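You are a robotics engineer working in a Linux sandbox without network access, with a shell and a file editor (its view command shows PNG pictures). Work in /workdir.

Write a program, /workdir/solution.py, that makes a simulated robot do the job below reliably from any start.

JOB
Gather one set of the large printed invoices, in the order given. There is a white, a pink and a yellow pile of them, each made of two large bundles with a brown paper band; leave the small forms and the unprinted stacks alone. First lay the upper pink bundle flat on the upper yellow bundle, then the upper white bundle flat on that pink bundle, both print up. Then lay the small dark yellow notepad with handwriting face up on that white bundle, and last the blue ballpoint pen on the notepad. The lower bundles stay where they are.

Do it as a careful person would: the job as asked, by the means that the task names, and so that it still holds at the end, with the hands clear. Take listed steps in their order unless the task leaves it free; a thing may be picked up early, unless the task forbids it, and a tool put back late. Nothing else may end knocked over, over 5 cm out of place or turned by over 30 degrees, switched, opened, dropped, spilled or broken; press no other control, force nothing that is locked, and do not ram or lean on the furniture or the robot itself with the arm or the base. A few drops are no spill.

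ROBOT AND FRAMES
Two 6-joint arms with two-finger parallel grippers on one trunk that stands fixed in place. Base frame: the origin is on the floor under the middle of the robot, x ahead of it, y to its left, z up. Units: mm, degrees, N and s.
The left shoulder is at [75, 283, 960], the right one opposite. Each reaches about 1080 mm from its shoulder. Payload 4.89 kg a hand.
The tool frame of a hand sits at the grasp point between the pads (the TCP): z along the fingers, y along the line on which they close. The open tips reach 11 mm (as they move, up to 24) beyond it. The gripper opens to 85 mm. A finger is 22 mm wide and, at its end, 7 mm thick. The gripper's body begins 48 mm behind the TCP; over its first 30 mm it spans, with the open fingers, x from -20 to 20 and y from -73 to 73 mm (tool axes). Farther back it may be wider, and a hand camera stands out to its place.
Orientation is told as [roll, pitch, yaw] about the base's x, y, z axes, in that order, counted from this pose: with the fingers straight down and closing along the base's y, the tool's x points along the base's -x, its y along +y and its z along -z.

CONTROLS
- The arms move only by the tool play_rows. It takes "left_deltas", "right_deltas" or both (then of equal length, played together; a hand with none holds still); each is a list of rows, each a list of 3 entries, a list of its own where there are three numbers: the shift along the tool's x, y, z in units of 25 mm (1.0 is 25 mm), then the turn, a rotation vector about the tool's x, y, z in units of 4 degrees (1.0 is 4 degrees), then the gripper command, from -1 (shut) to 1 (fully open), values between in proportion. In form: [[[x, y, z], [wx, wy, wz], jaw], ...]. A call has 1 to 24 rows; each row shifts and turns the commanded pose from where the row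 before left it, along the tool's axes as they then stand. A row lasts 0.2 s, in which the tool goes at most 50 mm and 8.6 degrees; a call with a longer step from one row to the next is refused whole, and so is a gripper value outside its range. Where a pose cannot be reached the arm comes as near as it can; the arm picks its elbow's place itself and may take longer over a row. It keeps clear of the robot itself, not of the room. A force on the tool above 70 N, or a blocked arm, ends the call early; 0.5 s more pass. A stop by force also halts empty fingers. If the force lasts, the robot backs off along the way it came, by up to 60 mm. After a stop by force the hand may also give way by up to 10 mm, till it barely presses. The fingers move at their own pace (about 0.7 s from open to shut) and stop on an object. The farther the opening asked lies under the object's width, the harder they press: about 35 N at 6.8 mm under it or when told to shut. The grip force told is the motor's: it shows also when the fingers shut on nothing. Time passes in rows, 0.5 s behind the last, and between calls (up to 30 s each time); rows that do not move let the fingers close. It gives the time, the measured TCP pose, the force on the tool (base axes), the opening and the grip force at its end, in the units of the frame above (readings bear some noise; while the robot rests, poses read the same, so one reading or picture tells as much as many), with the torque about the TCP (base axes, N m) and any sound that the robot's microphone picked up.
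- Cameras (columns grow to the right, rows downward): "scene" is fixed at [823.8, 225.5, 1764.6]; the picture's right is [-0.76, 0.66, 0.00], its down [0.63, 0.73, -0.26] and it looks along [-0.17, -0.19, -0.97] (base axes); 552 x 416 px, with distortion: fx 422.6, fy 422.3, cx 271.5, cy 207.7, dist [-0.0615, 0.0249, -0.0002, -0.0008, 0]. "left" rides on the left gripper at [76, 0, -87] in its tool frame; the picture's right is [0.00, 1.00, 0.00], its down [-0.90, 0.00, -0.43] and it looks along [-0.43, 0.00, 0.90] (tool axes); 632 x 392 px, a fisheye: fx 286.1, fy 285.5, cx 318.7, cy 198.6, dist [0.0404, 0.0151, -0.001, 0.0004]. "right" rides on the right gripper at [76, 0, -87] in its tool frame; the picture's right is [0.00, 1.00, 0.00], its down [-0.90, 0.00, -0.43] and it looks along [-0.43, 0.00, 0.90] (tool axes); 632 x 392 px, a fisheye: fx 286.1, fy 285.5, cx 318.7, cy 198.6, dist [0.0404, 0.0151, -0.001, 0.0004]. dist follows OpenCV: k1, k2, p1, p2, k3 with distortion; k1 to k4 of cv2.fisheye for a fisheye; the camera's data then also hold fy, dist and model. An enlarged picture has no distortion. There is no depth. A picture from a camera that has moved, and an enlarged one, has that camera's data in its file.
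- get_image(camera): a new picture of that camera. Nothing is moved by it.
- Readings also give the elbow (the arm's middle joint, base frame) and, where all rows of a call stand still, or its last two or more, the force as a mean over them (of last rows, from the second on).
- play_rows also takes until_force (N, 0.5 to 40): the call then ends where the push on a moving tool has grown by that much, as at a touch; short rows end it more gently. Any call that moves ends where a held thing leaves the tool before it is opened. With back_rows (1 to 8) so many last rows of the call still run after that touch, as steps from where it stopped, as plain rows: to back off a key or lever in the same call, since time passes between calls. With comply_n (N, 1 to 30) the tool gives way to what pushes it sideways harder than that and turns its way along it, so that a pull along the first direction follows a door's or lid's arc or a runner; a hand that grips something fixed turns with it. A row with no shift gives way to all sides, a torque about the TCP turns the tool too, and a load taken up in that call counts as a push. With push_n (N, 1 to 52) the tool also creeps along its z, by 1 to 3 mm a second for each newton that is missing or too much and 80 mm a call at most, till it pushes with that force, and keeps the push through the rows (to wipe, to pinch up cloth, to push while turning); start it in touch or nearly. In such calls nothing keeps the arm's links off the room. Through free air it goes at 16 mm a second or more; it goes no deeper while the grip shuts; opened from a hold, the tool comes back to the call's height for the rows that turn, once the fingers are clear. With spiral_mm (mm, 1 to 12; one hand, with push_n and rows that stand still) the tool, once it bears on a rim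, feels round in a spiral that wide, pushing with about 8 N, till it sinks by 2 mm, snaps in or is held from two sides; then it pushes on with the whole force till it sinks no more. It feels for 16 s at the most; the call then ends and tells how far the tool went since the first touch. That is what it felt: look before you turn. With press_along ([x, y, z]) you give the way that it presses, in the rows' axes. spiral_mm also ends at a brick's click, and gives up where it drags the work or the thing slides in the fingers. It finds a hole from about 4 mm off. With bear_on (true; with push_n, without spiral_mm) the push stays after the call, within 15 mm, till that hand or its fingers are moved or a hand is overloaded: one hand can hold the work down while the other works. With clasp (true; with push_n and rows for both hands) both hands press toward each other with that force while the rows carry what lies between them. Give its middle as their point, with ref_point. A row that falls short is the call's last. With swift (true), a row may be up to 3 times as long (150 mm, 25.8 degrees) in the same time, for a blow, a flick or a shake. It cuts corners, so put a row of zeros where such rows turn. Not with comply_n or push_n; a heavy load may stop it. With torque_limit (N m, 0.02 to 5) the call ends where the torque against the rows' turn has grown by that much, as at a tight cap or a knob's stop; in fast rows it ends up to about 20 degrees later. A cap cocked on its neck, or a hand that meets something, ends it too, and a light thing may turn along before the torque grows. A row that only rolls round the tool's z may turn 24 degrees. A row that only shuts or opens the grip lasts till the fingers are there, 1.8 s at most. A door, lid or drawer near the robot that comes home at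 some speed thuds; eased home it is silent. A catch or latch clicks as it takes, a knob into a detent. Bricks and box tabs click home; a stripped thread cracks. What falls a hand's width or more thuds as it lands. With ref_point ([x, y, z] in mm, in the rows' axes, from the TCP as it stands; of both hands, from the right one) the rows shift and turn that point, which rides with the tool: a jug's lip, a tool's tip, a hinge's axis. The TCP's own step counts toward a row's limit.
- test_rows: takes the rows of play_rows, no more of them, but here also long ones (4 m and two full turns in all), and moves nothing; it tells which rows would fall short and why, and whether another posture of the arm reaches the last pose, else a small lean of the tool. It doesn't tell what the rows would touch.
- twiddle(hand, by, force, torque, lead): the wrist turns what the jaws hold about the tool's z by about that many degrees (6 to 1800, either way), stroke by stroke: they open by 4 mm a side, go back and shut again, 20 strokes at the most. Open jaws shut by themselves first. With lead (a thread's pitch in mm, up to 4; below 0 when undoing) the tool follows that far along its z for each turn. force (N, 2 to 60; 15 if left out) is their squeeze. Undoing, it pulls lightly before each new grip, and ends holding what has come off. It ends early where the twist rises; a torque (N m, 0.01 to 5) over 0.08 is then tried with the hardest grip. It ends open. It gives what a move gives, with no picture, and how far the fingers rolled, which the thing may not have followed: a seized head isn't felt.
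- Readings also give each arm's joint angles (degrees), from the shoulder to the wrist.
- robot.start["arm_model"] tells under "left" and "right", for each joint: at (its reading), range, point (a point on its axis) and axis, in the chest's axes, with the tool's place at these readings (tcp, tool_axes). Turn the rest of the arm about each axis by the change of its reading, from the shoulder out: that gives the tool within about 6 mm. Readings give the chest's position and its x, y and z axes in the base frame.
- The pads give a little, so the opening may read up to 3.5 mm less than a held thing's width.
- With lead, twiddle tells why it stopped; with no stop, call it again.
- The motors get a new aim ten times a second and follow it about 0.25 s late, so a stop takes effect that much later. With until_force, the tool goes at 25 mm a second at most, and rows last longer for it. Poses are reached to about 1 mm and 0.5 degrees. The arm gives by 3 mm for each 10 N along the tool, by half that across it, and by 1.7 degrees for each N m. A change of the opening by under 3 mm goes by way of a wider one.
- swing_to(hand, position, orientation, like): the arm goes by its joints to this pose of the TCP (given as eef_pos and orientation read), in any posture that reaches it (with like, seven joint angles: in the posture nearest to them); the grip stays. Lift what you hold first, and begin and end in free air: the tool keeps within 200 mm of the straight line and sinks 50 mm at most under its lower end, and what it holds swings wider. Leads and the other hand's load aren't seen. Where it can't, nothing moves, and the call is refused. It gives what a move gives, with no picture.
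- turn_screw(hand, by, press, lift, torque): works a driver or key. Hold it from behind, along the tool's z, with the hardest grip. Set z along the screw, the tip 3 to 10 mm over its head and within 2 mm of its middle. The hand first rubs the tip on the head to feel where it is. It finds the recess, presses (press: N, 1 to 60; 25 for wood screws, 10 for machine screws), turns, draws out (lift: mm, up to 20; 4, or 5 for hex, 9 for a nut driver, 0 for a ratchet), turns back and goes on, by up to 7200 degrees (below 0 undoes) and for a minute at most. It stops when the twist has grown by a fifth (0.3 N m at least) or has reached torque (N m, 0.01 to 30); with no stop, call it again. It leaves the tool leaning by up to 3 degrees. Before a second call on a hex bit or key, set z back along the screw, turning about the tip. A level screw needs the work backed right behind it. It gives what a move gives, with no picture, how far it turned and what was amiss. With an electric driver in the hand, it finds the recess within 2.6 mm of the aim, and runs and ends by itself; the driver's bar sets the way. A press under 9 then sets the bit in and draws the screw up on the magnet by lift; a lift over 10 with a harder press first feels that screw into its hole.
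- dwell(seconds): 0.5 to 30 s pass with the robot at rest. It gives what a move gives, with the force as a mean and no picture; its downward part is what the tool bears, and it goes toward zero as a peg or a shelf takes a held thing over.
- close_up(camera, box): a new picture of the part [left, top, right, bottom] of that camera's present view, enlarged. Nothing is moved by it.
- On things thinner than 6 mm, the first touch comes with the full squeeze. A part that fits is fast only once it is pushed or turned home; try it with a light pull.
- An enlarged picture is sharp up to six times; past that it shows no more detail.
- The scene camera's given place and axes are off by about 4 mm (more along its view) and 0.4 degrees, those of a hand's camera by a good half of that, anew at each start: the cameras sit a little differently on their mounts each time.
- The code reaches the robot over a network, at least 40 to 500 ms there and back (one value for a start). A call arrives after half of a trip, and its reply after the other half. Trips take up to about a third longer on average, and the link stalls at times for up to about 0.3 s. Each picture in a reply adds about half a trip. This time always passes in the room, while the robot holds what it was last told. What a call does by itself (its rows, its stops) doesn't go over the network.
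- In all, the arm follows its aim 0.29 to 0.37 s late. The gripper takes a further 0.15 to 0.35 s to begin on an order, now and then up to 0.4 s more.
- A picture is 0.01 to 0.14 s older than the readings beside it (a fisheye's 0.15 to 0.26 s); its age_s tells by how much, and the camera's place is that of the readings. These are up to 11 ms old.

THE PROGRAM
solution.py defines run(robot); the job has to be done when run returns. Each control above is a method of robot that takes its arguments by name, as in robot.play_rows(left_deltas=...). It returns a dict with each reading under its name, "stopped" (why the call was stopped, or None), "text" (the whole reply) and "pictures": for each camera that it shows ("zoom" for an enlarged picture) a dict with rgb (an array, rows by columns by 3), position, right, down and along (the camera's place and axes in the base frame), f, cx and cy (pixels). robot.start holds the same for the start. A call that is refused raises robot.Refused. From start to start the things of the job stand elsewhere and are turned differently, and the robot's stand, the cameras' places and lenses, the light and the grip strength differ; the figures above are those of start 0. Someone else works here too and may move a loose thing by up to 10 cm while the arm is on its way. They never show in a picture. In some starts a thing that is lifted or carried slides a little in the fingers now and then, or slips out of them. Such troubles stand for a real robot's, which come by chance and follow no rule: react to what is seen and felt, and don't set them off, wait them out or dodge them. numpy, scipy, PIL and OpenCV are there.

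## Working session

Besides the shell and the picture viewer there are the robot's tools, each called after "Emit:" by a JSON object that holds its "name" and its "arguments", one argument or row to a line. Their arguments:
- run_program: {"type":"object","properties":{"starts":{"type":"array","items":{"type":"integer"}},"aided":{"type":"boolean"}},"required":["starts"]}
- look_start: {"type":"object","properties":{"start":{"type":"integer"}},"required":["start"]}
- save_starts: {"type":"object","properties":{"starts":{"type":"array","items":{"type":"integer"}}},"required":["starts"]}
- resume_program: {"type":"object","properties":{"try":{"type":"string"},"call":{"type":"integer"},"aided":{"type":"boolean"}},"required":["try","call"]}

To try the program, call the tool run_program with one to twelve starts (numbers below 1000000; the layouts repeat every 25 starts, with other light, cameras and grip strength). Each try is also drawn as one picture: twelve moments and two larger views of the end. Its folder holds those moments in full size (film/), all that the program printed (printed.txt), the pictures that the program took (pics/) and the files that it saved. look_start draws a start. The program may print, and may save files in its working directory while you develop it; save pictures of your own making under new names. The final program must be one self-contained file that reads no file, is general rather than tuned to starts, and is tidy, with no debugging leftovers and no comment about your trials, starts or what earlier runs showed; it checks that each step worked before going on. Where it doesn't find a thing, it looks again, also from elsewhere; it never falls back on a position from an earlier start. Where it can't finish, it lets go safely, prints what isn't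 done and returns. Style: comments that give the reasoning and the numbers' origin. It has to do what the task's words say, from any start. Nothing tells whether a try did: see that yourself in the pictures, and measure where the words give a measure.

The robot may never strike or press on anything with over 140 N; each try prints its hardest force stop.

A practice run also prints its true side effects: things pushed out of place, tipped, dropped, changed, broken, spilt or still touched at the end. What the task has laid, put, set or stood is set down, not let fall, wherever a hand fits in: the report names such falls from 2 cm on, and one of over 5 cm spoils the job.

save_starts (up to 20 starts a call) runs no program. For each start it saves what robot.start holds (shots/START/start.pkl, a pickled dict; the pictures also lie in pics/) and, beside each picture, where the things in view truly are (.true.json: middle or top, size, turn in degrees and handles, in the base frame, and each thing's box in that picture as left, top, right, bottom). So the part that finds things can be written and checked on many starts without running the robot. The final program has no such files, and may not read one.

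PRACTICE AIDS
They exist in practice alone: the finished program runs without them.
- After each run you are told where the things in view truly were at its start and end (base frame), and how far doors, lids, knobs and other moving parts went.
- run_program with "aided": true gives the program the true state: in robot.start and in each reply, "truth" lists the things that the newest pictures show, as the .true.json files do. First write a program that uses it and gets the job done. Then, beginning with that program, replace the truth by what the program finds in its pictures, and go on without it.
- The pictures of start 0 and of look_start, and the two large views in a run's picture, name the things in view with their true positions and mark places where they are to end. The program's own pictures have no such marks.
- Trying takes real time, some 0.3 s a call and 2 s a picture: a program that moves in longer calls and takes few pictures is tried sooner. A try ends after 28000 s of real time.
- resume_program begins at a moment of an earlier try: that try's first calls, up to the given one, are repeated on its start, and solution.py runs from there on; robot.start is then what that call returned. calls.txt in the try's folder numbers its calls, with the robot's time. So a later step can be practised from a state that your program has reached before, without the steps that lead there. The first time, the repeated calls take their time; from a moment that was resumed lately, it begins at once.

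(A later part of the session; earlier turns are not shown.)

Emit:
{"name": "run_program", "arguments": {
  "starts": [52,57,59,54,51,55,58,50]
}}

```text
start 52: the program ran to its end; ended at 506 s after 202 calls; force stops 0; side effects: none; picture: runs/017_start52/film.png
truly, at the start (base frame, mm): banded pink invoice bundle 01257 middle [646.0, -37.0, 777.0], turned -89.0 degrees; banded yellow invoice bundle 01257 middle [638.0, -313.0, 777.0], turned -96.0 degrees; banded white invoice bundle 01257 middle [652.0, 191.0, 778.0], turned -90.0 degrees; yellow notepad middle [875.0, 1.0, 842.0], turned -90.0 degrees; blue ballpoint pen middle [879.0, 136.0, 766.0], turned 1.0 degrees; banded yellow invoice bundle 01401 middle [639.0, -312.0, 766.0], turned -96.0 degrees; banded white invoice bundle 01401 middle [650.0, 190.0, 766.0], turned -90.0 degrees; banded pink invoice bundle 01401 middle [647.0, -36.0, 766.0], turned -89.0 degrees; small clear cup middle [872.0, 212.0, 778.0], turned -90.0 degrees; grey card box lid middle [948.0, -144.0, 809.0], turned -91.0 degrees; green rag middle [956.0, 380.0, 776.0], its own corners [[857.0, 519.0, 763.0], [865.0, 246.0, 761.0], [1063.0, 266.0, 761.0], [1056.0, 509.0, 761.0]], 56% lying open; gathered invoice stack middle [655.0, -568.0, 784.0], turned -96.0 degrees; face-down pink sheet 01248 middle [662.0, -574.0, 793.0], its own corners [[513.0, -668.0, 793.0], [533.0, -453.0, 793.0], [811.0, -480.0, 793.0], [790.0, -695.0, 793.0]], 100% lying open; gathered invoice stack middle [648.0, -562.0, 768.0], turned -97.0 degrees
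truly, at the end (base frame, mm): banded pink invoice bundle 01257 middle [639.0, -314.0, 788.0], turned -96.0 degrees; banded yellow invoice bundle 01257 middle [639.0, -313.0, 777.0], turned -95.0 degrees; banded white invoice bundle 01257 middle [640.0, -313.0, 800.0], turned -95.0 degrees; yellow notepad middle [645.0, -314.0, 809.0], turned -95.0 degrees; blue ballpoint pen middle [645.0, -311.0, 816.0], turned -95.0 degrees; blank white slip stack middle [622.0, -759.0, 776.0], turned -98.0 degrees; topmost face-down pink sheet 01250 middle [671.0, -670.0, 794.0], its own corners [[509.0, -741.0, 793.0], [562.0, -532.0, 795.0], [832.0, -599.0, 794.0], [780.0, -809.0, 790.0]], 100% lying open; face-down yellow sheet 01250 middle [670.0, -669.0, 794.0], its own corners [[509.0, -740.0, 793.0], [561.0, -531.0, 795.0], [832.0, -598.0, 794.0], [780.0, -808.0, 790.0]], 100% lying open; face-down white sheet 01250 middle [670.0, -668.0, 794.0], its own corners [[508.0, -739.0, 793.0], [561.0, -530.0, 794.0], [831.0, -597.0, 793.0], [779.0, -807.0, 789.0]], 100% lying open; face-down pink sheet 01249 middle [653.0, -603.0, 794.0], its own corners [[493.0, -677.0, 794.0], [541.0, -467.0, 794.0], [813.0, -529.0, 794.0], [764.0, -740.0, 792.0]], 100% lying open; face-down white sheet 01249 middle [668.0, -630.0, 793.0], its own corners [[513.0, -715.0, 793.0], [547.0, -502.0, 793.0], [823.0, -545.0, 793.0], [789.0, -759.0, 791.0]], 100% lying open; face-down yellow sheet 01249 middle [666.0, -597.0, 794.0], its own corners [[506.0, -671.0, 794.0], [554.0, -461.0, 793.0], [826.0, -523.0, 793.0], [777.0, -734.0, 792.0]], 100% lying open; face-down pink sheet 01248 middle [662.0, -574.0, 793.0], its own corners [[513.0, -668.0, 793.0], [533.0, -453.0, 793.0], [811.0, -480.0, 793.0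], [790.0, -695.0, 793.0]], 100% lying open; gathered invoice stack middle [655.0, -568.0, 784.0], turned -96.0 degrees; black rag middle [560.0, -878.0, 772.0], its own corners [[490.0, -925.0, 763.0], [631.0, -921.0, 764.0], [622.0, -830.0, 761.0], [487.0, -839.0, 757.0]], 66% lying open; banded white invoice bundle 01401 middle [650.0, 190.0, 766.0], turned -90.0 degrees
The set is gathered.

start 57: the program ran to its end; ended at 518 s after 197 calls; force stops 0; side effects: none; picture: runs/017_start57/film.png
truly, at the start (base frame, mm): banded pink invoice bundle 01257 middle [746.0, -37.0, 777.0], turned -89.0 degrees; banded yellow invoice bundle 01257 middle [738.0, -313.0, 777.0], turned -96.0 degrees; banded white invoice bundle 01257 middle [752.0, 191.0, 778.0], turned -90.0 degrees; yellow notepad middle [975.0, 1.0, 842.0], turned -90.0 degrees; blue ballpoint pen middle [975.0, 134.0, 766.0], turned -180.0 degrees; banded yellow invoice bundle 01401 middle [739.0, -312.0, 766.0], turned -96.0 degrees; banded pink invoice bundle 01401 middle [747.0, -36.0, 766.0], turned -89.0 degrees; banded white invoice bundle 01401 middle [750.0, 190.0, 766.0], turned -90.0 degrees
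truly, at the end (base frame, mm): banded pink invoice bundle 01257 middle [740.0, -312.0, 788.0], turned -95.0 degrees; banded yellow invoice bundle 01257 middle [739.0, -313.0, 777.0], turned -95.0 degrees; banded white invoice bundle 01257 middle [740.0, -311.0, 800.0], turned -95.0 degrees; yellow notepad middle [740.0, -312.0, 809.0], turned -94.0 degrees; blue ballpoint pen middle [734.0, -315.0, 816.0], turned 87.0 degrees; blank white slip stack middle [722.0, -759.0, 776.0], turned -98.0 degrees; banded white invoice bundle 01401 middle [750.0, 190.0, 766.0], turned -90.0 degrees; black rag middle [660.0, -878.0, 772.0], its own corners [[590.0, -925.0, 763.0], [731.0, -921.0, 764.0], [722.0, -830.0, 761.0], [587.0, -839.0, 757.0]], 66% lying open; face-down pink sheet 01249 middle [753.0, -603.0, 794.0], its own corners [[593.0, -677.0, 794.0], [641.0, -467.0, 794.0], [913.0, -529.0, 794.0], [864.0, -740.0, 792.0]], 100% lying open; face-down white sheet 01250 middle [770.0, -668.0, 794.0], its own corners [[608.0, -739.0, 793.0], [661.0, -530.0, 794.0], [931.0, -597.0, 793.0], [879.0, -807.0, 789.0]], 100% lying open; face-down yellow sheet 01250 middle [770.0, -669.0, 794.0], its own corners [[609.0, -740.0, 793.0], [661.0, -531.0, 795.0], [932.0, -598.0, 794.0], [880.0, -808.0, 790.0]], 100% lying open; topmost face-down pink sheet 01250 middle [771.0, -670.0, 794.0], its own corners [[609.0, -741.0, 793.0], [662.0, -532.0, 795.0], [932.0, -599.0, 794.0], [880.0, -809.0, 790.0]], 100% lying open; face-down white sheet 01249 middle [768.0, -630.0, 793.0], its own corners [[613.0, -715.0, 793.0], [647.0, -502.0, 793.0], [923.0, -545.0, 793.0], [889.0, -759.0, 791.0]], 100% lying open; face-down yellow sheet 01249 middle [766.0, -597.0, 794.0], its own corners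 [[606.0, -671.0, 794.0], [654.0, -461.0, 793.0], [926.0, -523.0, 793.0], [877.0, -734.0, 792.0]], 100% lying open; face-down pink sheet 01248 middle [762.0, -574.0, 793.0], its own corners [[613.0, -668.0, 793.0], [633.0, -453.0, 793.0], [911.0, -480.0, 793.0], [890.0, -695.0, 793.0]], 100% lying open; gathered invoice stack middle [755.0, -568.0, 784.0], turned -96.0 degrees
The set is gathered.

start 59: the program ran to its end; ended at 626 s after 265 calls; force stops 0; side effects: none; picture: runs/017_start59/film.png
truly, at the start (base frame, mm): banded pink invoice bundle 01257 middle [696.0, 13.0, 777.0], turned -89.0 degrees; banded yellow invoice bundle 01257 middle [688.0, -263.0, 777.0], turned -96.0 degrees; banded white invoice bundle 01257 middle [702.0, 241.0, 778.0], turned -90.0 degrees; yellow notepad middle [925.0, 51.0, 842.0], turned -90.0 degrees; blue ballpoint pen middle [927.0, 184.0, 766.0], turned 178.0 degrees; banded yellow invoice bundle 01401 middle [689.0, -262.0, 766.0], turned -96.0 degrees; banded white invoice bundle 01401 middle [700.0, 240.0, 766.0], turned -90.0 degrees; gathered invoice stack middle [705.0, -518.0, 784.0], turned -96.0 degrees; face-down pink sheet 01248 middle [712.0, -524.0, 793.0], its own corners [[563.0, -618.0, 793.0], [583.0, -403.0, 793.0], [861.0, -430.0, 793.0], [840.0, -645.0, 793.0]], 100% lying open; gathered invoice stack middle [698.0, -512.0, 768.0], turned -97.0 degrees; banded pink invoice bundle 01401 middle [698.0, 14.0, 766.0], turned -89.0 degrees; face-down pink sheet 01249 middle [703.0, -553.0, 794.0], its own corners [[543.0, -627.0, 794.0], [591.0, -417.0, 794.0], [863.0, -479.0, 794.0], [814.0, -690.0, 792.0]], 100% lying open; face-down yellow sheet 01249 middle [716.0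, -547.0, 794.0], its own corners [[556.0, -621.0, 794.0], [604.0, -411.0, 793.0], [876.0, -473.0, 793.0], [827.0, -684.0, 792.0]], 100% lying open; face-down white sheet 01249 middle [718.0, -580.0, 793.0], its own corners [[563.0, -665.0, 793.0], [597.0, -452.0, 793.0], [873.0, -495.0, 793.0], [839.0, -709.0, 791.0]], 100% lying open; face-down white sheet 01250 middle [720.0, -618.0, 794.0], its own corners [[558.0, -689.0, 793.0], [611.0, -480.0, 794.0], [881.0, -547.0, 793.0], [829.0, -757.0, 789.0]], 100% lying open
truly, at the end (base frame, mm): banded pink invoice bundle 01257 middle [690.0, -262.0, 788.0], turned -96.0 degrees; banded yellow invoice bundle 01257 middle [689.0, -263.0, 777.0], turned -95.0 degrees; banded white invoice bundle 01257 middle [691.0, -261.0, 800.0], turned -96.0 degrees; yellow notepad middle [693.0, -262.0, 809.0], turned -96.0 degrees; blue ballpoint pen middle [690.0, -258.0, 816.0], turned 84.0 degrees; blank white slip stack middle [672.0, -709.0, 776.0], turned -98.0 degrees; black rag middle [610.0, -828.0, 772.0], its own corners [[540.0, -875.0, 763.0], [681.0, -871.0, 764.0], [672.0, -780.0, 761.0], [537.0, -789.0, 757.0]], 66% lying open; banded white invoice bundle 01401 middle [700.0, 240.0, 766.0], turned -90.0 degrees; topmost face-down pink sheet 01250 middle [721.0, -620.0, 794.0], its own corners [[559.0, -691.0, 793.0], [612.0, -482.0, 795.0], [882.0, -549.0, 794.0], [830.0, -759.0, 790.0]], 100% lying open; face-down yellow sheet 01250 middle [720.0, -619.0, 794.0], its own corners [[559.0, -690.0, 793.0], [611.0, -481.0, 795.0], [882.0, -548.0, 794.0], [830.0, -758.0, 790.0]], 100% lying open; face-down white sheet 01250 middle [720.0, -618.0, 794.0], its own corners [[558.0, -689.0, 793.0], [611.0, -480.0,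 794.0], [881.0, -547.0, 793.0], [829.0, -757.0, 789.0]], 100% lying open; face-down pink sheet 01249 middle [703.0, -553.0, 794.0], its own corners [[543.0, -627.0, 794.0], [591.0, -417.0, 794.0], [863.0, -479.0, 794.0], [814.0, -690.0, 792.0]], 100% lying open; face-down white sheet 01249 middle [718.0, -580.0, 793.0], its own corners [[563.0, -665.0, 793.0], [597.0, -452.0, 793.0], [873.0, -495.0, 793.0], [839.0, -709.0, 791.0]], 100% lying open; face-down yellow sheet 01249 middle [716.0, -547.0, 794.0], its own corners [[556.0, -621.0, 794.0], [604.0, -411.0, 793.0], [876.0, -473.0, 793.0], [827.0, -684.0, 792.0]], 100% lying open; red rag middle [578.0, -933.0, 770.0], its own corners [[564.0, -862.0, 762.0], [569.0, -1004.0, 762.0], [598.0, -999.0, 765.0], [596.0, -867.0, 766.0]], 68% lying open; face-down pink sheet 01248 middle [712.0, -524.0, 793.0], its own corners [[563.0, -618.0, 793.0], [583.0, -403.0, 793.0], [861.0, -430.0, 793.0], [840.0, -645.0, 793.0]], 100% lying open
the left hand did not get to [874. 207. 888.] (stopped in row 12 (left hand): the held thing left the tool; the commanded pose is now the measured one)
the left hand did not get to [864. 210. 888.] (stopped in row 8 (left hand): the held thing left the tool; the commanded pose is now the measured one)
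the left hand did not get to [877. 208. 888.] (stopped in row 12 (left hand): the held thing left the tool; the commanded pose is now the measured one)
The set is gathered.

start 54: the program ran to its end; ended at 410 s after 170 calls; force stops 0; side effects: none; picture: runs/017_start54/film.png
truly, at the start (base frame, mm): banded pink invoice bundle 01257 middle [696.0, -37.0, 777.0], turned -89.0 degrees; banded yellow invoice bundle 01257 middle [688.0, -313.0, 777.0], turned -96.0 degrees; banded white invoice bundle 01257 middle [702.0, 191.0, 778.0], turned -90.0 degrees; yellow notepad middle [925.0, 1.0, 842.0], turned -90.0 degrees; blue ballpoint pen middle [936.0, 151.0, 766.0], turned -8.0 degrees; banded white invoice bundle 01401 middle [700.0, 190.0, 766.0], turned -90.0 degrees; banded yellow invoice bundle 01401 middle [689.0, -312.0, 766.0], turned -96.0 degrees; banded pink invoice bundle 01401 middle [697.0, -36.0, 766.0], turned -89.0 degrees; face-down pink sheet 01248 middle [712.0, -574.0, 793.0], its own corners [[563.0, -668.0, 793.0], [583.0, -453.0, 793.0], [861.0, -480.0, 793.0], [840.0, -695.0, 793.0]], 100% lying open; gathered invoice stack middle [705.0, -568.0, 784.0], turned -96.0 degrees; small clear cup middle [922.0, 212.0, 778.0], turned -90.0 degrees; gathered invoice stack middle [698.0, -562.0, 768.0], turned -97.0 degrees; face-down yellow sheet 01249 middle [716.0, -597.0, 794.0], its own corners [[556.0, -671.0, 794.0], [604.0, -461.0, 793.0], [876.0, -523.0, 793.0], [827.0, -734.0, 792.0]], 100% lying open; face-down pink sheet 01249 middle [703.0, -603.0, 794.0], its own corners [[543.0, -677.0, 794.0], [591.0, -467.0, 794.0], [863.0, -529.0, 794.0], [814.0, -740.0, 792.0]], 100% lying open; face-down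 white sheet 01249 middle [718.0, -630.0, 793.0], its own corners [[563.0, -715.0, 793.0], [597.0, -502.0, 793.0], [873.0, -545.0, 793.0], [839.0, -759.0, 791.0]], 100% lying open
truly, at the end (base frame, mm): banded pink invoice bundle 01257 middle [689.0, -313.0, 788.0], turned -95.0 degrees; banded yellow invoice bundle 01257 middle [689.0, -313.0, 777.0], turned -95.0 degrees; banded white invoice bundle 01257 middle [690.0, -311.0, 800.0], turned -95.0 degrees; yellow notepad middle [692.0, -311.0, 809.0], turned -93.0 degrees; blue ballpoint pen middle [688.0, -316.0, 817.0], turned -93.0 degrees; blank white slip stack middle [672.0, -759.0, 776.0], turned -98.0 degrees; topmost face-down pink sheet 01250 middle [721.0, -670.0, 794.0], its own corners [[559.0, -741.0, 793.0], [612.0, -532.0, 795.0], [882.0, -599.0, 794.0], [830.0, -809.0, 790.0]], 100% lying open; face-down yellow sheet 01250 middle [720.0, -669.0, 794.0], its own corners [[559.0, -740.0, 793.0], [611.0, -531.0, 795.0], [882.0, -598.0, 794.0], [830.0, -808.0, 790.0]], 100% lying open; face-down pink sheet 01249 middle [703.0, -603.0, 794.0], its own corners [[543.0, -677.0, 794.0], [591.0, -467.0, 794.0], [863.0, -529.0, 794.0], [814.0, -740.0, 792.0]], 100% lying open; face-down white sheet 01250 middle [720.0, -668.0, 794.0], its own corners [[558.0, -739.0, 793.0], [611.0, -530.0, 794.0], [881.0, -597.0, 793.0], [829.0, -807.0, 789.0]], 100% lying open; face-down white sheet 01249 middle [718.0, -630.0, 793.0], its own corners [[563.0, -715.0, 793.0], [597.0, -502.0, 793.0], [873.0, -545.0, 793.0], [839.0, -759.0, 791.0]], 100% lying open; black rag middle [610.0, -878.0, 772.0], its own corners [[540.0, -925.0, 763.0], [681.0, -921.0, 764.0], [672.0, -830.0, 761.0], [537.0, -839.0, 757.0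]], 66% lying open; banded white invoice bundle 01401 middle [700.0, 190.0, 766.0], turned -90.0 degrees; face-down yellow sheet 01249 middle [716.0, -597.0, 794.0], its own corners [[556.0, -671.0, 794.0], [604.0, -461.0, 793.0], [876.0, -523.0, 793.0], [827.0, -734.0, 792.0]], 100% lying open; face-down pink sheet 01248 middle [712.0, -574.0, 793.0], its own corners [[563.0, -668.0, 793.0], [583.0, -453.0, 793.0], [861.0, -480.0, 793.0], [840.0, -695.0, 793.0]], 100% lying open; gathered invoice stack middle [705.0, -568.0, 784.0], turned -96.0 degrees
The set is gathered.

start 51: the program ran to its end; ended at 399 s after 171 calls; force stops 0; side effects: none; picture: runs/017_start51/film.png
truly, at the start (base frame, mm): banded pink invoice bundle 01257 middle [696.0, 13.0, 777.0], turned -89.0 degrees; banded yellow invoice bundle 01257 middle [688.0, -263.0, 777.0], turned -96.0 degrees; banded white invoice bundle 01257 middle [702.0, 241.0, 778.0], turned -90.0 degrees; yellow notepad middle [925.0, 51.0, 842.0], turned -90.0 degrees; blue ballpoint pen middle [935.0, 219.0, 766.0], turned -2.0 degrees; banded yellow invoice bundle 01401 middle [689.0, -262.0, 766.0], turned -96.0 degrees; banded white invoice bundle 01401 middle [700.0, 240.0, 766.0], turned -90.0 degrees; gathered invoice stack middle [705.0, -518.0, 784.0], turned -96.0 degrees; face-down pink sheet 01248 middle [712.0, -524.0, 793.0], its own corners [[563.0, -618.0, 793.0], [583.0, -403.0, 793.0], [861.0, -430.0, 793.0], [840.0, -645.0, 793.0]], 100% lying open; gathered invoice stack middle [698.0, -512.0, 768.0], turned -97.0 degrees; banded pink invoice bundle 01401 middle [698.0, 14.0, 766.0], turned -89.0 degrees; face-down yellow sheet 01249 middle [716.0, -547.0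, 794.0], its own corners [[556.0, -621.0, 794.0], [604.0, -411.0, 793.0], [876.0, -473.0, 793.0], [827.0, -684.0, 792.0]], 100% lying open; face-down pink sheet 01249 middle [703.0, -553.0, 794.0], its own corners [[543.0, -627.0, 794.0], [591.0, -417.0, 794.0], [863.0, -479.0, 794.0], [814.0, -690.0, 792.0]], 100% lying open; face-down white sheet 01249 middle [718.0, -580.0, 793.0], its own corners [[563.0, -665.0, 793.0], [597.0, -452.0, 793.0], [873.0, -495.0, 793.0], [839.0, -709.0, 791.0]], 100% lying open; face-down white sheet 01250 middle [720.0, -618.0, 794.0], its own corners [[558.0, -689.0, 793.0], [611.0, -480.0, 794.0], [881.0, -547.0, 793.0], [829.0, -757.0, 789.0]], 100% lying open; face-down yellow sheet 01250 middle [720.0, -619.0, 794.0], its own corners [[559.0, -690.0, 793.0], [611.0, -481.0, 795.0], [882.0, -548.0, 794.0], [830.0, -758.0, 790.0]], 100% lying open
truly, at the end (base frame, mm): banded pink invoice bundle 01257 middle [689.0, -263.0, 788.0], turned -96.0 degrees; banded yellow invoice bundle 01257 middle [689.0, -263.0, 777.0], turned -96.0 degrees; banded white invoice bundle 01257 middle [689.0, -261.0, 800.0], turned -95.0 degrees; yellow notepad middle [693.0, -262.0, 809.0], turned -95.0 degrees; blue ballpoint pen middle [690.0, -264.0, 817.0], turned -95.0 degrees; blank white slip stack middle [672.0, -709.0, 776.0], turned -98.0 degrees; black rag middle [610.0, -828.0, 772.0], its own corners [[540.0, -875.0, 763.0], [681.0, -871.0, 764.0], [672.0, -780.0, 761.0], [537.0, -789.0, 757.0]], 66% lying open; banded white invoice bundle 01401 middle [700.0, 240.0, 766.0], turned -90.0 degrees; topmost face-down pink sheet 01250 middle [721.0, -620.0, 794.0], its own corners [[559.0, -691.0, 793.0], [612.0, -482.0, 795.0],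 [882.0, -549.0, 794.0], [830.0, -759.0, 790.0]], 100% lying open; face-down yellow sheet 01250 middle [720.0, -619.0, 794.0], its own corners [[559.0, -690.0, 793.0], [611.0, -481.0, 795.0], [882.0, -548.0, 794.0], [830.0, -758.0, 790.0]], 100% lying open; face-down white sheet 01250 middle [720.0, -618.0, 794.0], its own corners [[558.0, -689.0, 793.0], [611.0, -480.0, 794.0], [881.0, -547.0, 793.0], [829.0, -757.0, 789.0]], 100% lying open; face-down pink sheet 01249 middle [703.0, -553.0, 794.0], its own corners [[543.0, -627.0, 794.0], [591.0, -417.0, 794.0], [863.0, -479.0, 794.0], [814.0, -690.0, 792.0]], 100% lying open; face-down white sheet 01249 middle [718.0, -580.0, 793.0], its own corners [[563.0, -665.0, 793.0], [597.0, -452.0, 793.0], [873.0, -495.0, 793.0], [839.0, -709.0, 791.0]], 100% lying open; face-down yellow sheet 01249 middle [716.0, -547.0, 794.0], its own corners [[556.0, -621.0, 794.0], [604.0, -411.0, 793.0], [876.0, -473.0, 793.0], [827.0, -684.0, 792.0]], 100% lying open; red rag middle [578.0, -933.0, 770.0], its own corners [[564.0, -862.0, 762.0], [569.0, -1004.0, 762.0], [598.0, -999.0, 765.0], [596.0, -867.0, 766.0]], 68% lying open; face-down pink sheet 01248 middle [712.0, -524.0, 793.0], its own corners [[563.0, -618.0, 793.0], [583.0, -403.0, 793.0], [861.0, -430.0, 793.0], [840.0, -645.0, 793.0]], 100% lying open
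The set is gathered.

start 55: the program ran to its end; ended at 642 s after 270 calls; force stops 0; side effects: none; picture: runs/017_start55/film.png
truly, at the start (base frame, mm): banded pink invoice bundle 01257 middle [696.0, 13.0, 777.0], turned -89.0 degrees; banded yellow invoice bundle 01257 middle [688.0, -263.0, 777.0], turned -96.0 degrees; banded white invoice bundle 01257 middle [702.0, 241.0, 778.0], turned -90.0 degrees; yellow notepad middle [925.0, 51.0, 842.0], turned -90.0 degrees; blue ballpoint pen middle [943.0, 213.0, 766.0], turned -3.0 degrees; banded yellow invoice bundle 01401 middle [689.0, -262.0, 766.0], turned -96.0 degrees; banded white invoice bundle 01401 middle [700.0, 240.0, 766.0], turned -90.0 degrees; gathered invoice stack middle [705.0, -518.0, 784.0], turned -96.0 degrees; small clear cup middle [922.0, 262.0, 778.0], turned -90.0 degrees; face-down pink sheet 01248 middle [712.0, -524.0, 793.0], its own corners [[563.0, -618.0, 793.0], [583.0, -403.0, 793.0], [861.0, -430.0, 793.0], [840.0, -645.0, 793.0]], 100% lying open; gathered invoice stack middle [698.0, -512.0, 768.0], turned -97.0 degrees; banded pink invoice bundle 01401 middle [698.0, 14.0, 766.0], turned -89.0 degrees; face-down pink sheet 01249 middle [703.0, -553.0, 794.0], its own corners [[543.0, -627.0, 794.0], [591.0, -417.0, 794.0], [863.0, -479.0, 794.0], [814.0, -690.0, 792.0]], 100% lying open; face-down yellow sheet 01249 middle [716.0, -547.0, 794.0], its own corners [[556.0, -621.0, 794.0], [604.0, -411.0, 793.0], [876.0, -473.0, 793.0], [827.0, -684.0, 792.0]], 100% lying open; face-down white sheet 01249 middle [718.0, -580.0, 793.0], its own corners [[563.0, -665.0, 793.0], [597.0, -452.0, 793.0], [873.0, -495.0, 793.0], [839.0, -709.0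, 791.0]], 100% lying open; face-down white sheet 01250 middle [720.0, -618.0, 794.0], its own corners [[558.0, -689.0, 793.0], [611.0, -480.0, 794.0], [881.0, -547.0, 793.0], [829.0, -757.0, 789.0]], 100% lying open
truly, at the end (base frame, mm): banded pink invoice bundle 01257 middle [689.0, -262.0, 788.0], turned -96.0 degrees; banded yellow invoice bundle 01257 middle [689.0, -263.0, 777.0], turned -96.0 degrees; banded white invoice bundle 01257 middle [688.0, -260.0, 800.0], turned -94.0 degrees; yellow notepad middle [680.0, -260.0, 809.0], turned -96.0 degrees; blue ballpoint pen middle [679.0, -264.0, 817.0], turned -96.0 degrees; blank white slip stack middle [672.0, -709.0, 776.0], turned -98.0 degrees; black rag middle [610.0, -828.0, 772.0], its own corners [[540.0, -875.0, 763.0], [681.0, -871.0, 764.0], [672.0, -780.0, 761.0], [537.0, -789.0, 757.0]], 66% lying open; banded white invoice bundle 01401 middle [700.0, 240.0, 766.0], turned -90.0 degrees; topmost face-down pink sheet 01250 middle [721.0, -620.0, 794.0], its own corners [[559.0, -691.0, 793.0], [612.0, -482.0, 795.0], [882.0, -549.0, 794.0], [830.0, -759.0, 790.0]], 100% lying open; face-down yellow sheet 01250 middle [720.0, -619.0, 794.0], its own corners [[559.0, -690.0, 793.0], [611.0, -481.0, 795.0], [882.0, -548.0, 794.0], [830.0, -758.0, 790.0]], 100% lying open; face-down white sheet 01250 middle [720.0, -618.0, 794.0], its own corners [[558.0, -689.0, 793.0], [611.0, -480.0, 794.0], [881.0, -547.0, 793.0], [829.0, -757.0, 789.0]], 100% lying open; face-down pink sheet 01249 middle [703.0, -553.0, 794.0], its own corners [[543.0, -627.0, 794.0], [591.0, -417.0, 794.0], [863.0, -479.0, 794.0], [814.0, -690.0, 792.0]], 100% lying open; face-down white sheet 01249 middle [718.0, -580.0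, 793.0], its own corners [[563.0, -665.0, 793.0], [597.0, -452.0, 793.0], [873.0, -495.0, 793.0], [839.0, -709.0, 791.0]], 100% lying open; face-down yellow sheet 01249 middle [716.0, -547.0, 794.0], its own corners [[556.0, -621.0, 794.0], [604.0, -411.0, 793.0], [876.0, -473.0, 793.0], [827.0, -684.0, 792.0]], 100% lying open; red rag middle [578.0, -933.0, 770.0], its own corners [[564.0, -862.0, 762.0], [569.0, -1004.0, 762.0], [598.0, -999.0, 765.0], [596.0, -867.0, 766.0]], 68% lying open; face-down pink sheet 01248 middle [712.0, -524.0, 793.0], its own corners [[563.0, -618.0, 793.0], [583.0, -403.0, 793.0], [861.0, -430.0, 793.0], [840.0, -645.0, 793.0]], 100% lying open
the left hand did not get to [972. 245. 888.] (stopped in row 8 (left hand): the held thing left the tool; the commanded pose is now the measured one)
The set is gathered.

start 58: the program ran to its end; ended at 385 s after 166 calls; force stops 0; side effects: none; picture: runs/017_start58/film.png
truly, at the start (base frame, mm): banded pink invoice bundle 01257 middle [746.0, 13.0, 777.0], turned -89.0 degrees; banded yellow invoice bundle 01257 middle [738.0, -263.0, 777.0], turned -96.0 degrees; banded white invoice bundle 01257 middle [752.0, 241.0, 778.0], turned -90.0 degrees; yellow notepad middle [975.0, 51.0, 842.0], turned -90.0 degrees; blue ballpoint pen middle [923.0, 256.0, 766.0], turned -90.0 degrees; banded yellow invoice bundle 01401 middle [739.0, -262.0, 766.0], turned -96.0 degrees; banded white invoice bundle 01401 middle [750.0, 240.0, 766.0], turned -90.0 degrees; gathered invoice stack middle [755.0, -518.0, 784.0], turned -96.0 degrees; face-down pink sheet 01248 middle [762.0, -524.0, 793.0], its own corners [[613.0, -618.0, 793.0], [633.0, -403.0,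 793.0], [911.0, -430.0, 793.0], [890.0, -645.0, 793.0]], 100% lying open; gathered invoice stack middle [748.0, -512.0, 768.0], turned -97.0 degrees; face-down pink sheet 01249 middle [753.0, -553.0, 794.0], its own corners [[593.0, -627.0, 794.0], [641.0, -417.0, 794.0], [913.0, -479.0, 794.0], [864.0, -690.0, 792.0]], 100% lying open; face-down yellow sheet 01249 middle [766.0, -547.0, 794.0], its own corners [[606.0, -621.0, 794.0], [654.0, -411.0, 793.0], [926.0, -473.0, 793.0], [877.0, -684.0, 792.0]], 100% lying open; banded pink invoice bundle 01401 middle [748.0, 14.0, 766.0], turned -89.0 degrees; face-down white sheet 01249 middle [768.0, -580.0, 793.0], its own corners [[613.0, -665.0, 793.0], [647.0, -452.0, 793.0], [923.0, -495.0, 793.0], [889.0, -709.0, 791.0]], 100% lying open; small clear cup middle [972.0, 262.0, 778.0], turned -90.0 degrees; face-down white sheet 01250 middle [770.0, -618.0, 794.0], its own corners [[608.0, -689.0, 793.0], [661.0, -480.0, 794.0], [931.0, -547.0, 793.0], [879.0, -757.0, 789.0]], 100% lying open
truly, at the end (base frame, mm): banded pink invoice bundle 01257 middle [739.0, -263.0, 788.0], turned -96.0 degrees; banded yellow invoice bundle 01257 middle [739.0, -263.0, 777.0], turned -95.0 degrees; banded white invoice bundle 01257 middle [740.0, -263.0, 800.0], turned -96.0 degrees; yellow notepad middle [736.0, -261.0, 809.0], turned -94.0 degrees; blue ballpoint pen middle [736.0, -257.0, 817.0], turned 87.0 degrees; black rag middle [660.0, -828.0, 772.0], its own corners [[590.0, -875.0, 763.0], [731.0, -871.0, 764.0], [722.0, -780.0, 761.0], [587.0, -789.0, 757.0]], 66% lying open; blank white slip stack middle [722.0, -709.0, 776.0], turned -98.0 degrees; banded white invoice bundle 01401 middle [750.0, 240.0,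 766.0], turned -90.0 degrees; topmost face-down pink sheet 01250 middle [771.0, -620.0, 794.0], its own corners [[609.0, -691.0, 793.0], [662.0, -482.0, 795.0], [932.0, -549.0, 794.0], [880.0, -759.0, 790.0]], 100% lying open; face-down yellow sheet 01250 middle [770.0, -619.0, 794.0], its own corners [[609.0, -690.0, 793.0], [661.0, -481.0, 795.0], [932.0, -548.0, 794.0], [880.0, -758.0, 790.0]], 100% lying open; face-down white sheet 01250 middle [770.0, -618.0, 794.0], its own corners [[608.0, -689.0, 793.0], [661.0, -480.0, 794.0], [931.0, -547.0, 793.0], [879.0, -757.0, 789.0]], 100% lying open; face-down pink sheet 01249 middle [753.0, -553.0, 794.0], its own corners [[593.0, -627.0, 794.0], [641.0, -417.0, 794.0], [913.0, -479.0, 794.0], [864.0, -690.0, 792.0]], 100% lying open; red rag middle [628.0, -933.0, 770.0], its own corners [[614.0, -862.0, 762.0], [619.0, -1004.0, 762.0], [648.0, -999.0, 765.0], [646.0, -867.0, 766.0]], 68% lying open; face-down white sheet 01249 middle [768.0, -580.0, 793.0], its own corners [[613.0, -665.0, 793.0], [647.0, -452.0, 793.0], [923.0, -495.0, 793.0], [889.0, -709.0, 791.0]], 100% lying open; face-down yellow sheet 01249 middle [766.0, -547.0, 794.0], its own corners [[606.0, -621.0, 794.0], [654.0, -411.0, 793.0], [926.0, -473.0, 793.0], [877.0, -684.0, 792.0]], 100% lying open
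The set is gathered.

start 50: the program ran to its end; ended at 407 s after 167 calls; force stops 0; side effects: none; picture: runs/017_start50/film.png
truly, at the start (base frame, mm): banded pink invoice bundle 01257 middle [696.0, 13.0, 777.0], turned -88.0 degrees; banded yellow invoice bundle 01257 middle [688.0, -263.0, 777.0], turned -95.0 degrees; banded white invoice bundle 01257 middle [702.0, 241.0, 778.0], turned -90.0 degrees; yellow notepad middle [925.0, 51.0, 842.0], turned -90.0 degrees; blue ballpoint pen middle [877.0, 246.0, 766.0], turned -85.0 degrees; banded white invoice bundle 01401 middle [700.0, 240.0, 766.0], turned -90.0 degrees; small clear cup middle [922.0, 262.0, 778.0], turned -90.0 degrees; banded yellow invoice bundle 01401 middle [689.0, -262.0, 766.0], turned -96.0 degrees; banded pink invoice bundle 01401 middle [697.0, 14.0, 766.0], turned -88.0 degrees; green rag middle [1006.0, 430.0, 776.0], its own corners [[907.0, 569.0, 763.0], [915.0, 297.0, 761.0], [1112.0, 316.0, 761.0], [1106.0, 559.0, 761.0]], 56% lying open
truly, at the end (base frame, mm): banded pink invoice bundle 01257 middle [688.0, -263.0, 788.0], turned -96.0 degrees; banded yellow invoice bundle 01257 middle [689.0, -263.0, 777.0], turned -95.0 degrees; banded white invoice bundle 01257 middle [687.0, -261.0, 800.0], turned -95.0 degrees; yellow notepad middle [681.0, -261.0, 809.0], turned -94.0 degrees; blue ballpoint pen middle [684.0, -263.0, 817.0], turned 87.0 degrees; blank white slip stack middle [672.0, -709.0, 776.0], turned -98.0 degrees; black rag middle [610.0, -828.0, 772.0], its own corners [[541.0, -875.0, 763.0], [681.0, -870.0, 764.0], [672.0, -780.0, 761.0], [537.0, -789.0, 757.0]], 66% lying open; banded white invoice bundle 01401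 middle [700.0, 240.0, 766.0], turned -90.0 degrees; topmost face-down pink sheet 01250 middle [721.0, -620.0, 794.0], its own corners [[560.0, -691.0, 793.0], [612.0, -481.0, 795.0], [882.0, -549.0, 794.0], [830.0, -758.0, 790.0]], 100% lying open; face-down yellow sheet 01250 middle [721.0, -619.0, 794.0], its own corners [[559.0, -690.0, 793.0], [611.0, -480.0, 795.0], [882.0, -548.0, 794.0], [830.0, -757.0, 790.0]], 100% lying open; face-down white sheet 01250 middle [720.0, -618.0, 794.0], its own corners [[559.0, -689.0, 793.0], [611.0, -479.0, 794.0], [881.0, -547.0, 793.0], [829.0, -756.0, 789.0]], 100% lying open; face-down pink sheet 01249 middle [703.0, -553.0, 794.0], its own corners [[543.0, -627.0, 794.0], [591.0, -416.0, 794.0], [863.0, -479.0, 794.0], [815.0, -690.0, 792.0]], 100% lying open; face-down white sheet 01249 middle [718.0, -580.0, 793.0], its own corners [[563.0, -665.0, 793.0], [597.0, -452.0, 793.0], [873.0, -495.0, 793.0], [839.0, -708.0, 791.0]], 100% lying open; face-down yellow sheet 01249 middle [716.0, -547.0, 794.0], its own corners [[556.0, -621.0, 794.0], [604.0, -410.0, 793.0], [876.0, -473.0, 793.0], [828.0, -684.0, 792.0]], 100% lying open; red rag middle [578.0, -933.0, 770.0], its own corners [[564.0, -862.0, 762.0], [570.0, -1004.0, 762.0], [599.0, -999.0, 765.0], [597.0, -867.0, 766.0]], 68% lying open; face-down pink sheet 01248 middle [712.0, -524.0, 793.0], its own corners [[563.0, -618.0, 793.0], [583.0, -403.0, 793.0], [861.0, -430.0, 793.0], [841.0, -645.0, 793.0]], 100% lying open
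The set is gathered.
```

```bash
cd /workdir; for s in 59 55; do echo == $s; grep -v '    fit' runs/017_start$s/log.txt | awk '/ballpoint|\(pen/{f=1} f' | cut -c1-200 | grep -v "^[0-9]* spot" ; done
```

```text
== 59
== 55
```

```bash
cd /workdir && for s in 52 57 59 54 51 55 58 50; do echo == $s; grep -E 'PRINT|STOPPED|!!|crowding|has_moved True' runs/017_start$s/log.txt | cut -c1-150; grep -c 'slide (' runs/017_start$s/log.txt; done
```

```text
== 52
380 crowding 1.06
417 crowding 0.40
456 crowding 0.14
506 PRINT The set is gathered.
7
== 57
388 crowding 0.70
428 crowding 0.31
466 crowding 0.29
518 PRINT The set is gathered.
6
== 59
300 has_moved True
364 crowding 1.07
401 crowding 0.30
437 crowding 0.20
455 STOPPED stopped in row 12 (left hand): the held thing left the tool; the commanded pose is now the measured one left p[874.4 207.7 887.7] F[ 1.2 -
455 PRINT the left hand did not get to [874. 207. 888.] (stopped in row 12 (left hand): the held thing left the tool; the commanded pose is now the me
483 crowding 0.16
500 STOPPED stopped in row 8 (left hand): the held thing left the tool; the commanded pose is now the measured one left p[863.8 209.5 851.1] F[ 0.7  0
500 PRINT the left hand did not get to [864. 210. 888.] (stopped in row 8 (left hand): the held thing left the tool; the commanded pose is now the mea
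528 crowding 0.22
546 STOPPED stopped in row 12 (left hand): the held thing left the tool; the commanded pose is now the measured one left p[876.1 208.7 888. ] F[ 0.5 -
546 PRINT the left hand did not get to [877. 208. 888.] (stopped in row 12 (left hand): the held thing left the tool; the commanded pose is now the me
577 crowding 0.26
626 PRINT The set is gathered.
7
== 54
360 crowding 0.25
410 PRINT The set is gathered.
6
== 51
351 crowding 0.27
398 PRINT The set is gathered.
6
== 55
234 has_moved True
371 crowding 0.42
403 crowding 0.56
434 crowding 0.39
462 crowding 0.44
478 STOPPED stopped in row 8 (left hand): the held thing left the tool; the commanded pose is now the measured one left p[973.1 246.1 849.3] F[-0.1  0
478 PRINT the left hand did not get to [972. 245. 888.] (stopped in row 8 (left hand): the held thing left the tool; the commanded pose is now the mea
508 crowding 0.67
535 crowding 0.67
563 crowding 0.70
590 crowding 0.69
642 PRINT The set is gathered.
7
== 58
338 crowding 0.19
385 PRINT The set is gathered.
6
== 50
356 crowding 0.24
406 PRINT The set is gathered.
6
```

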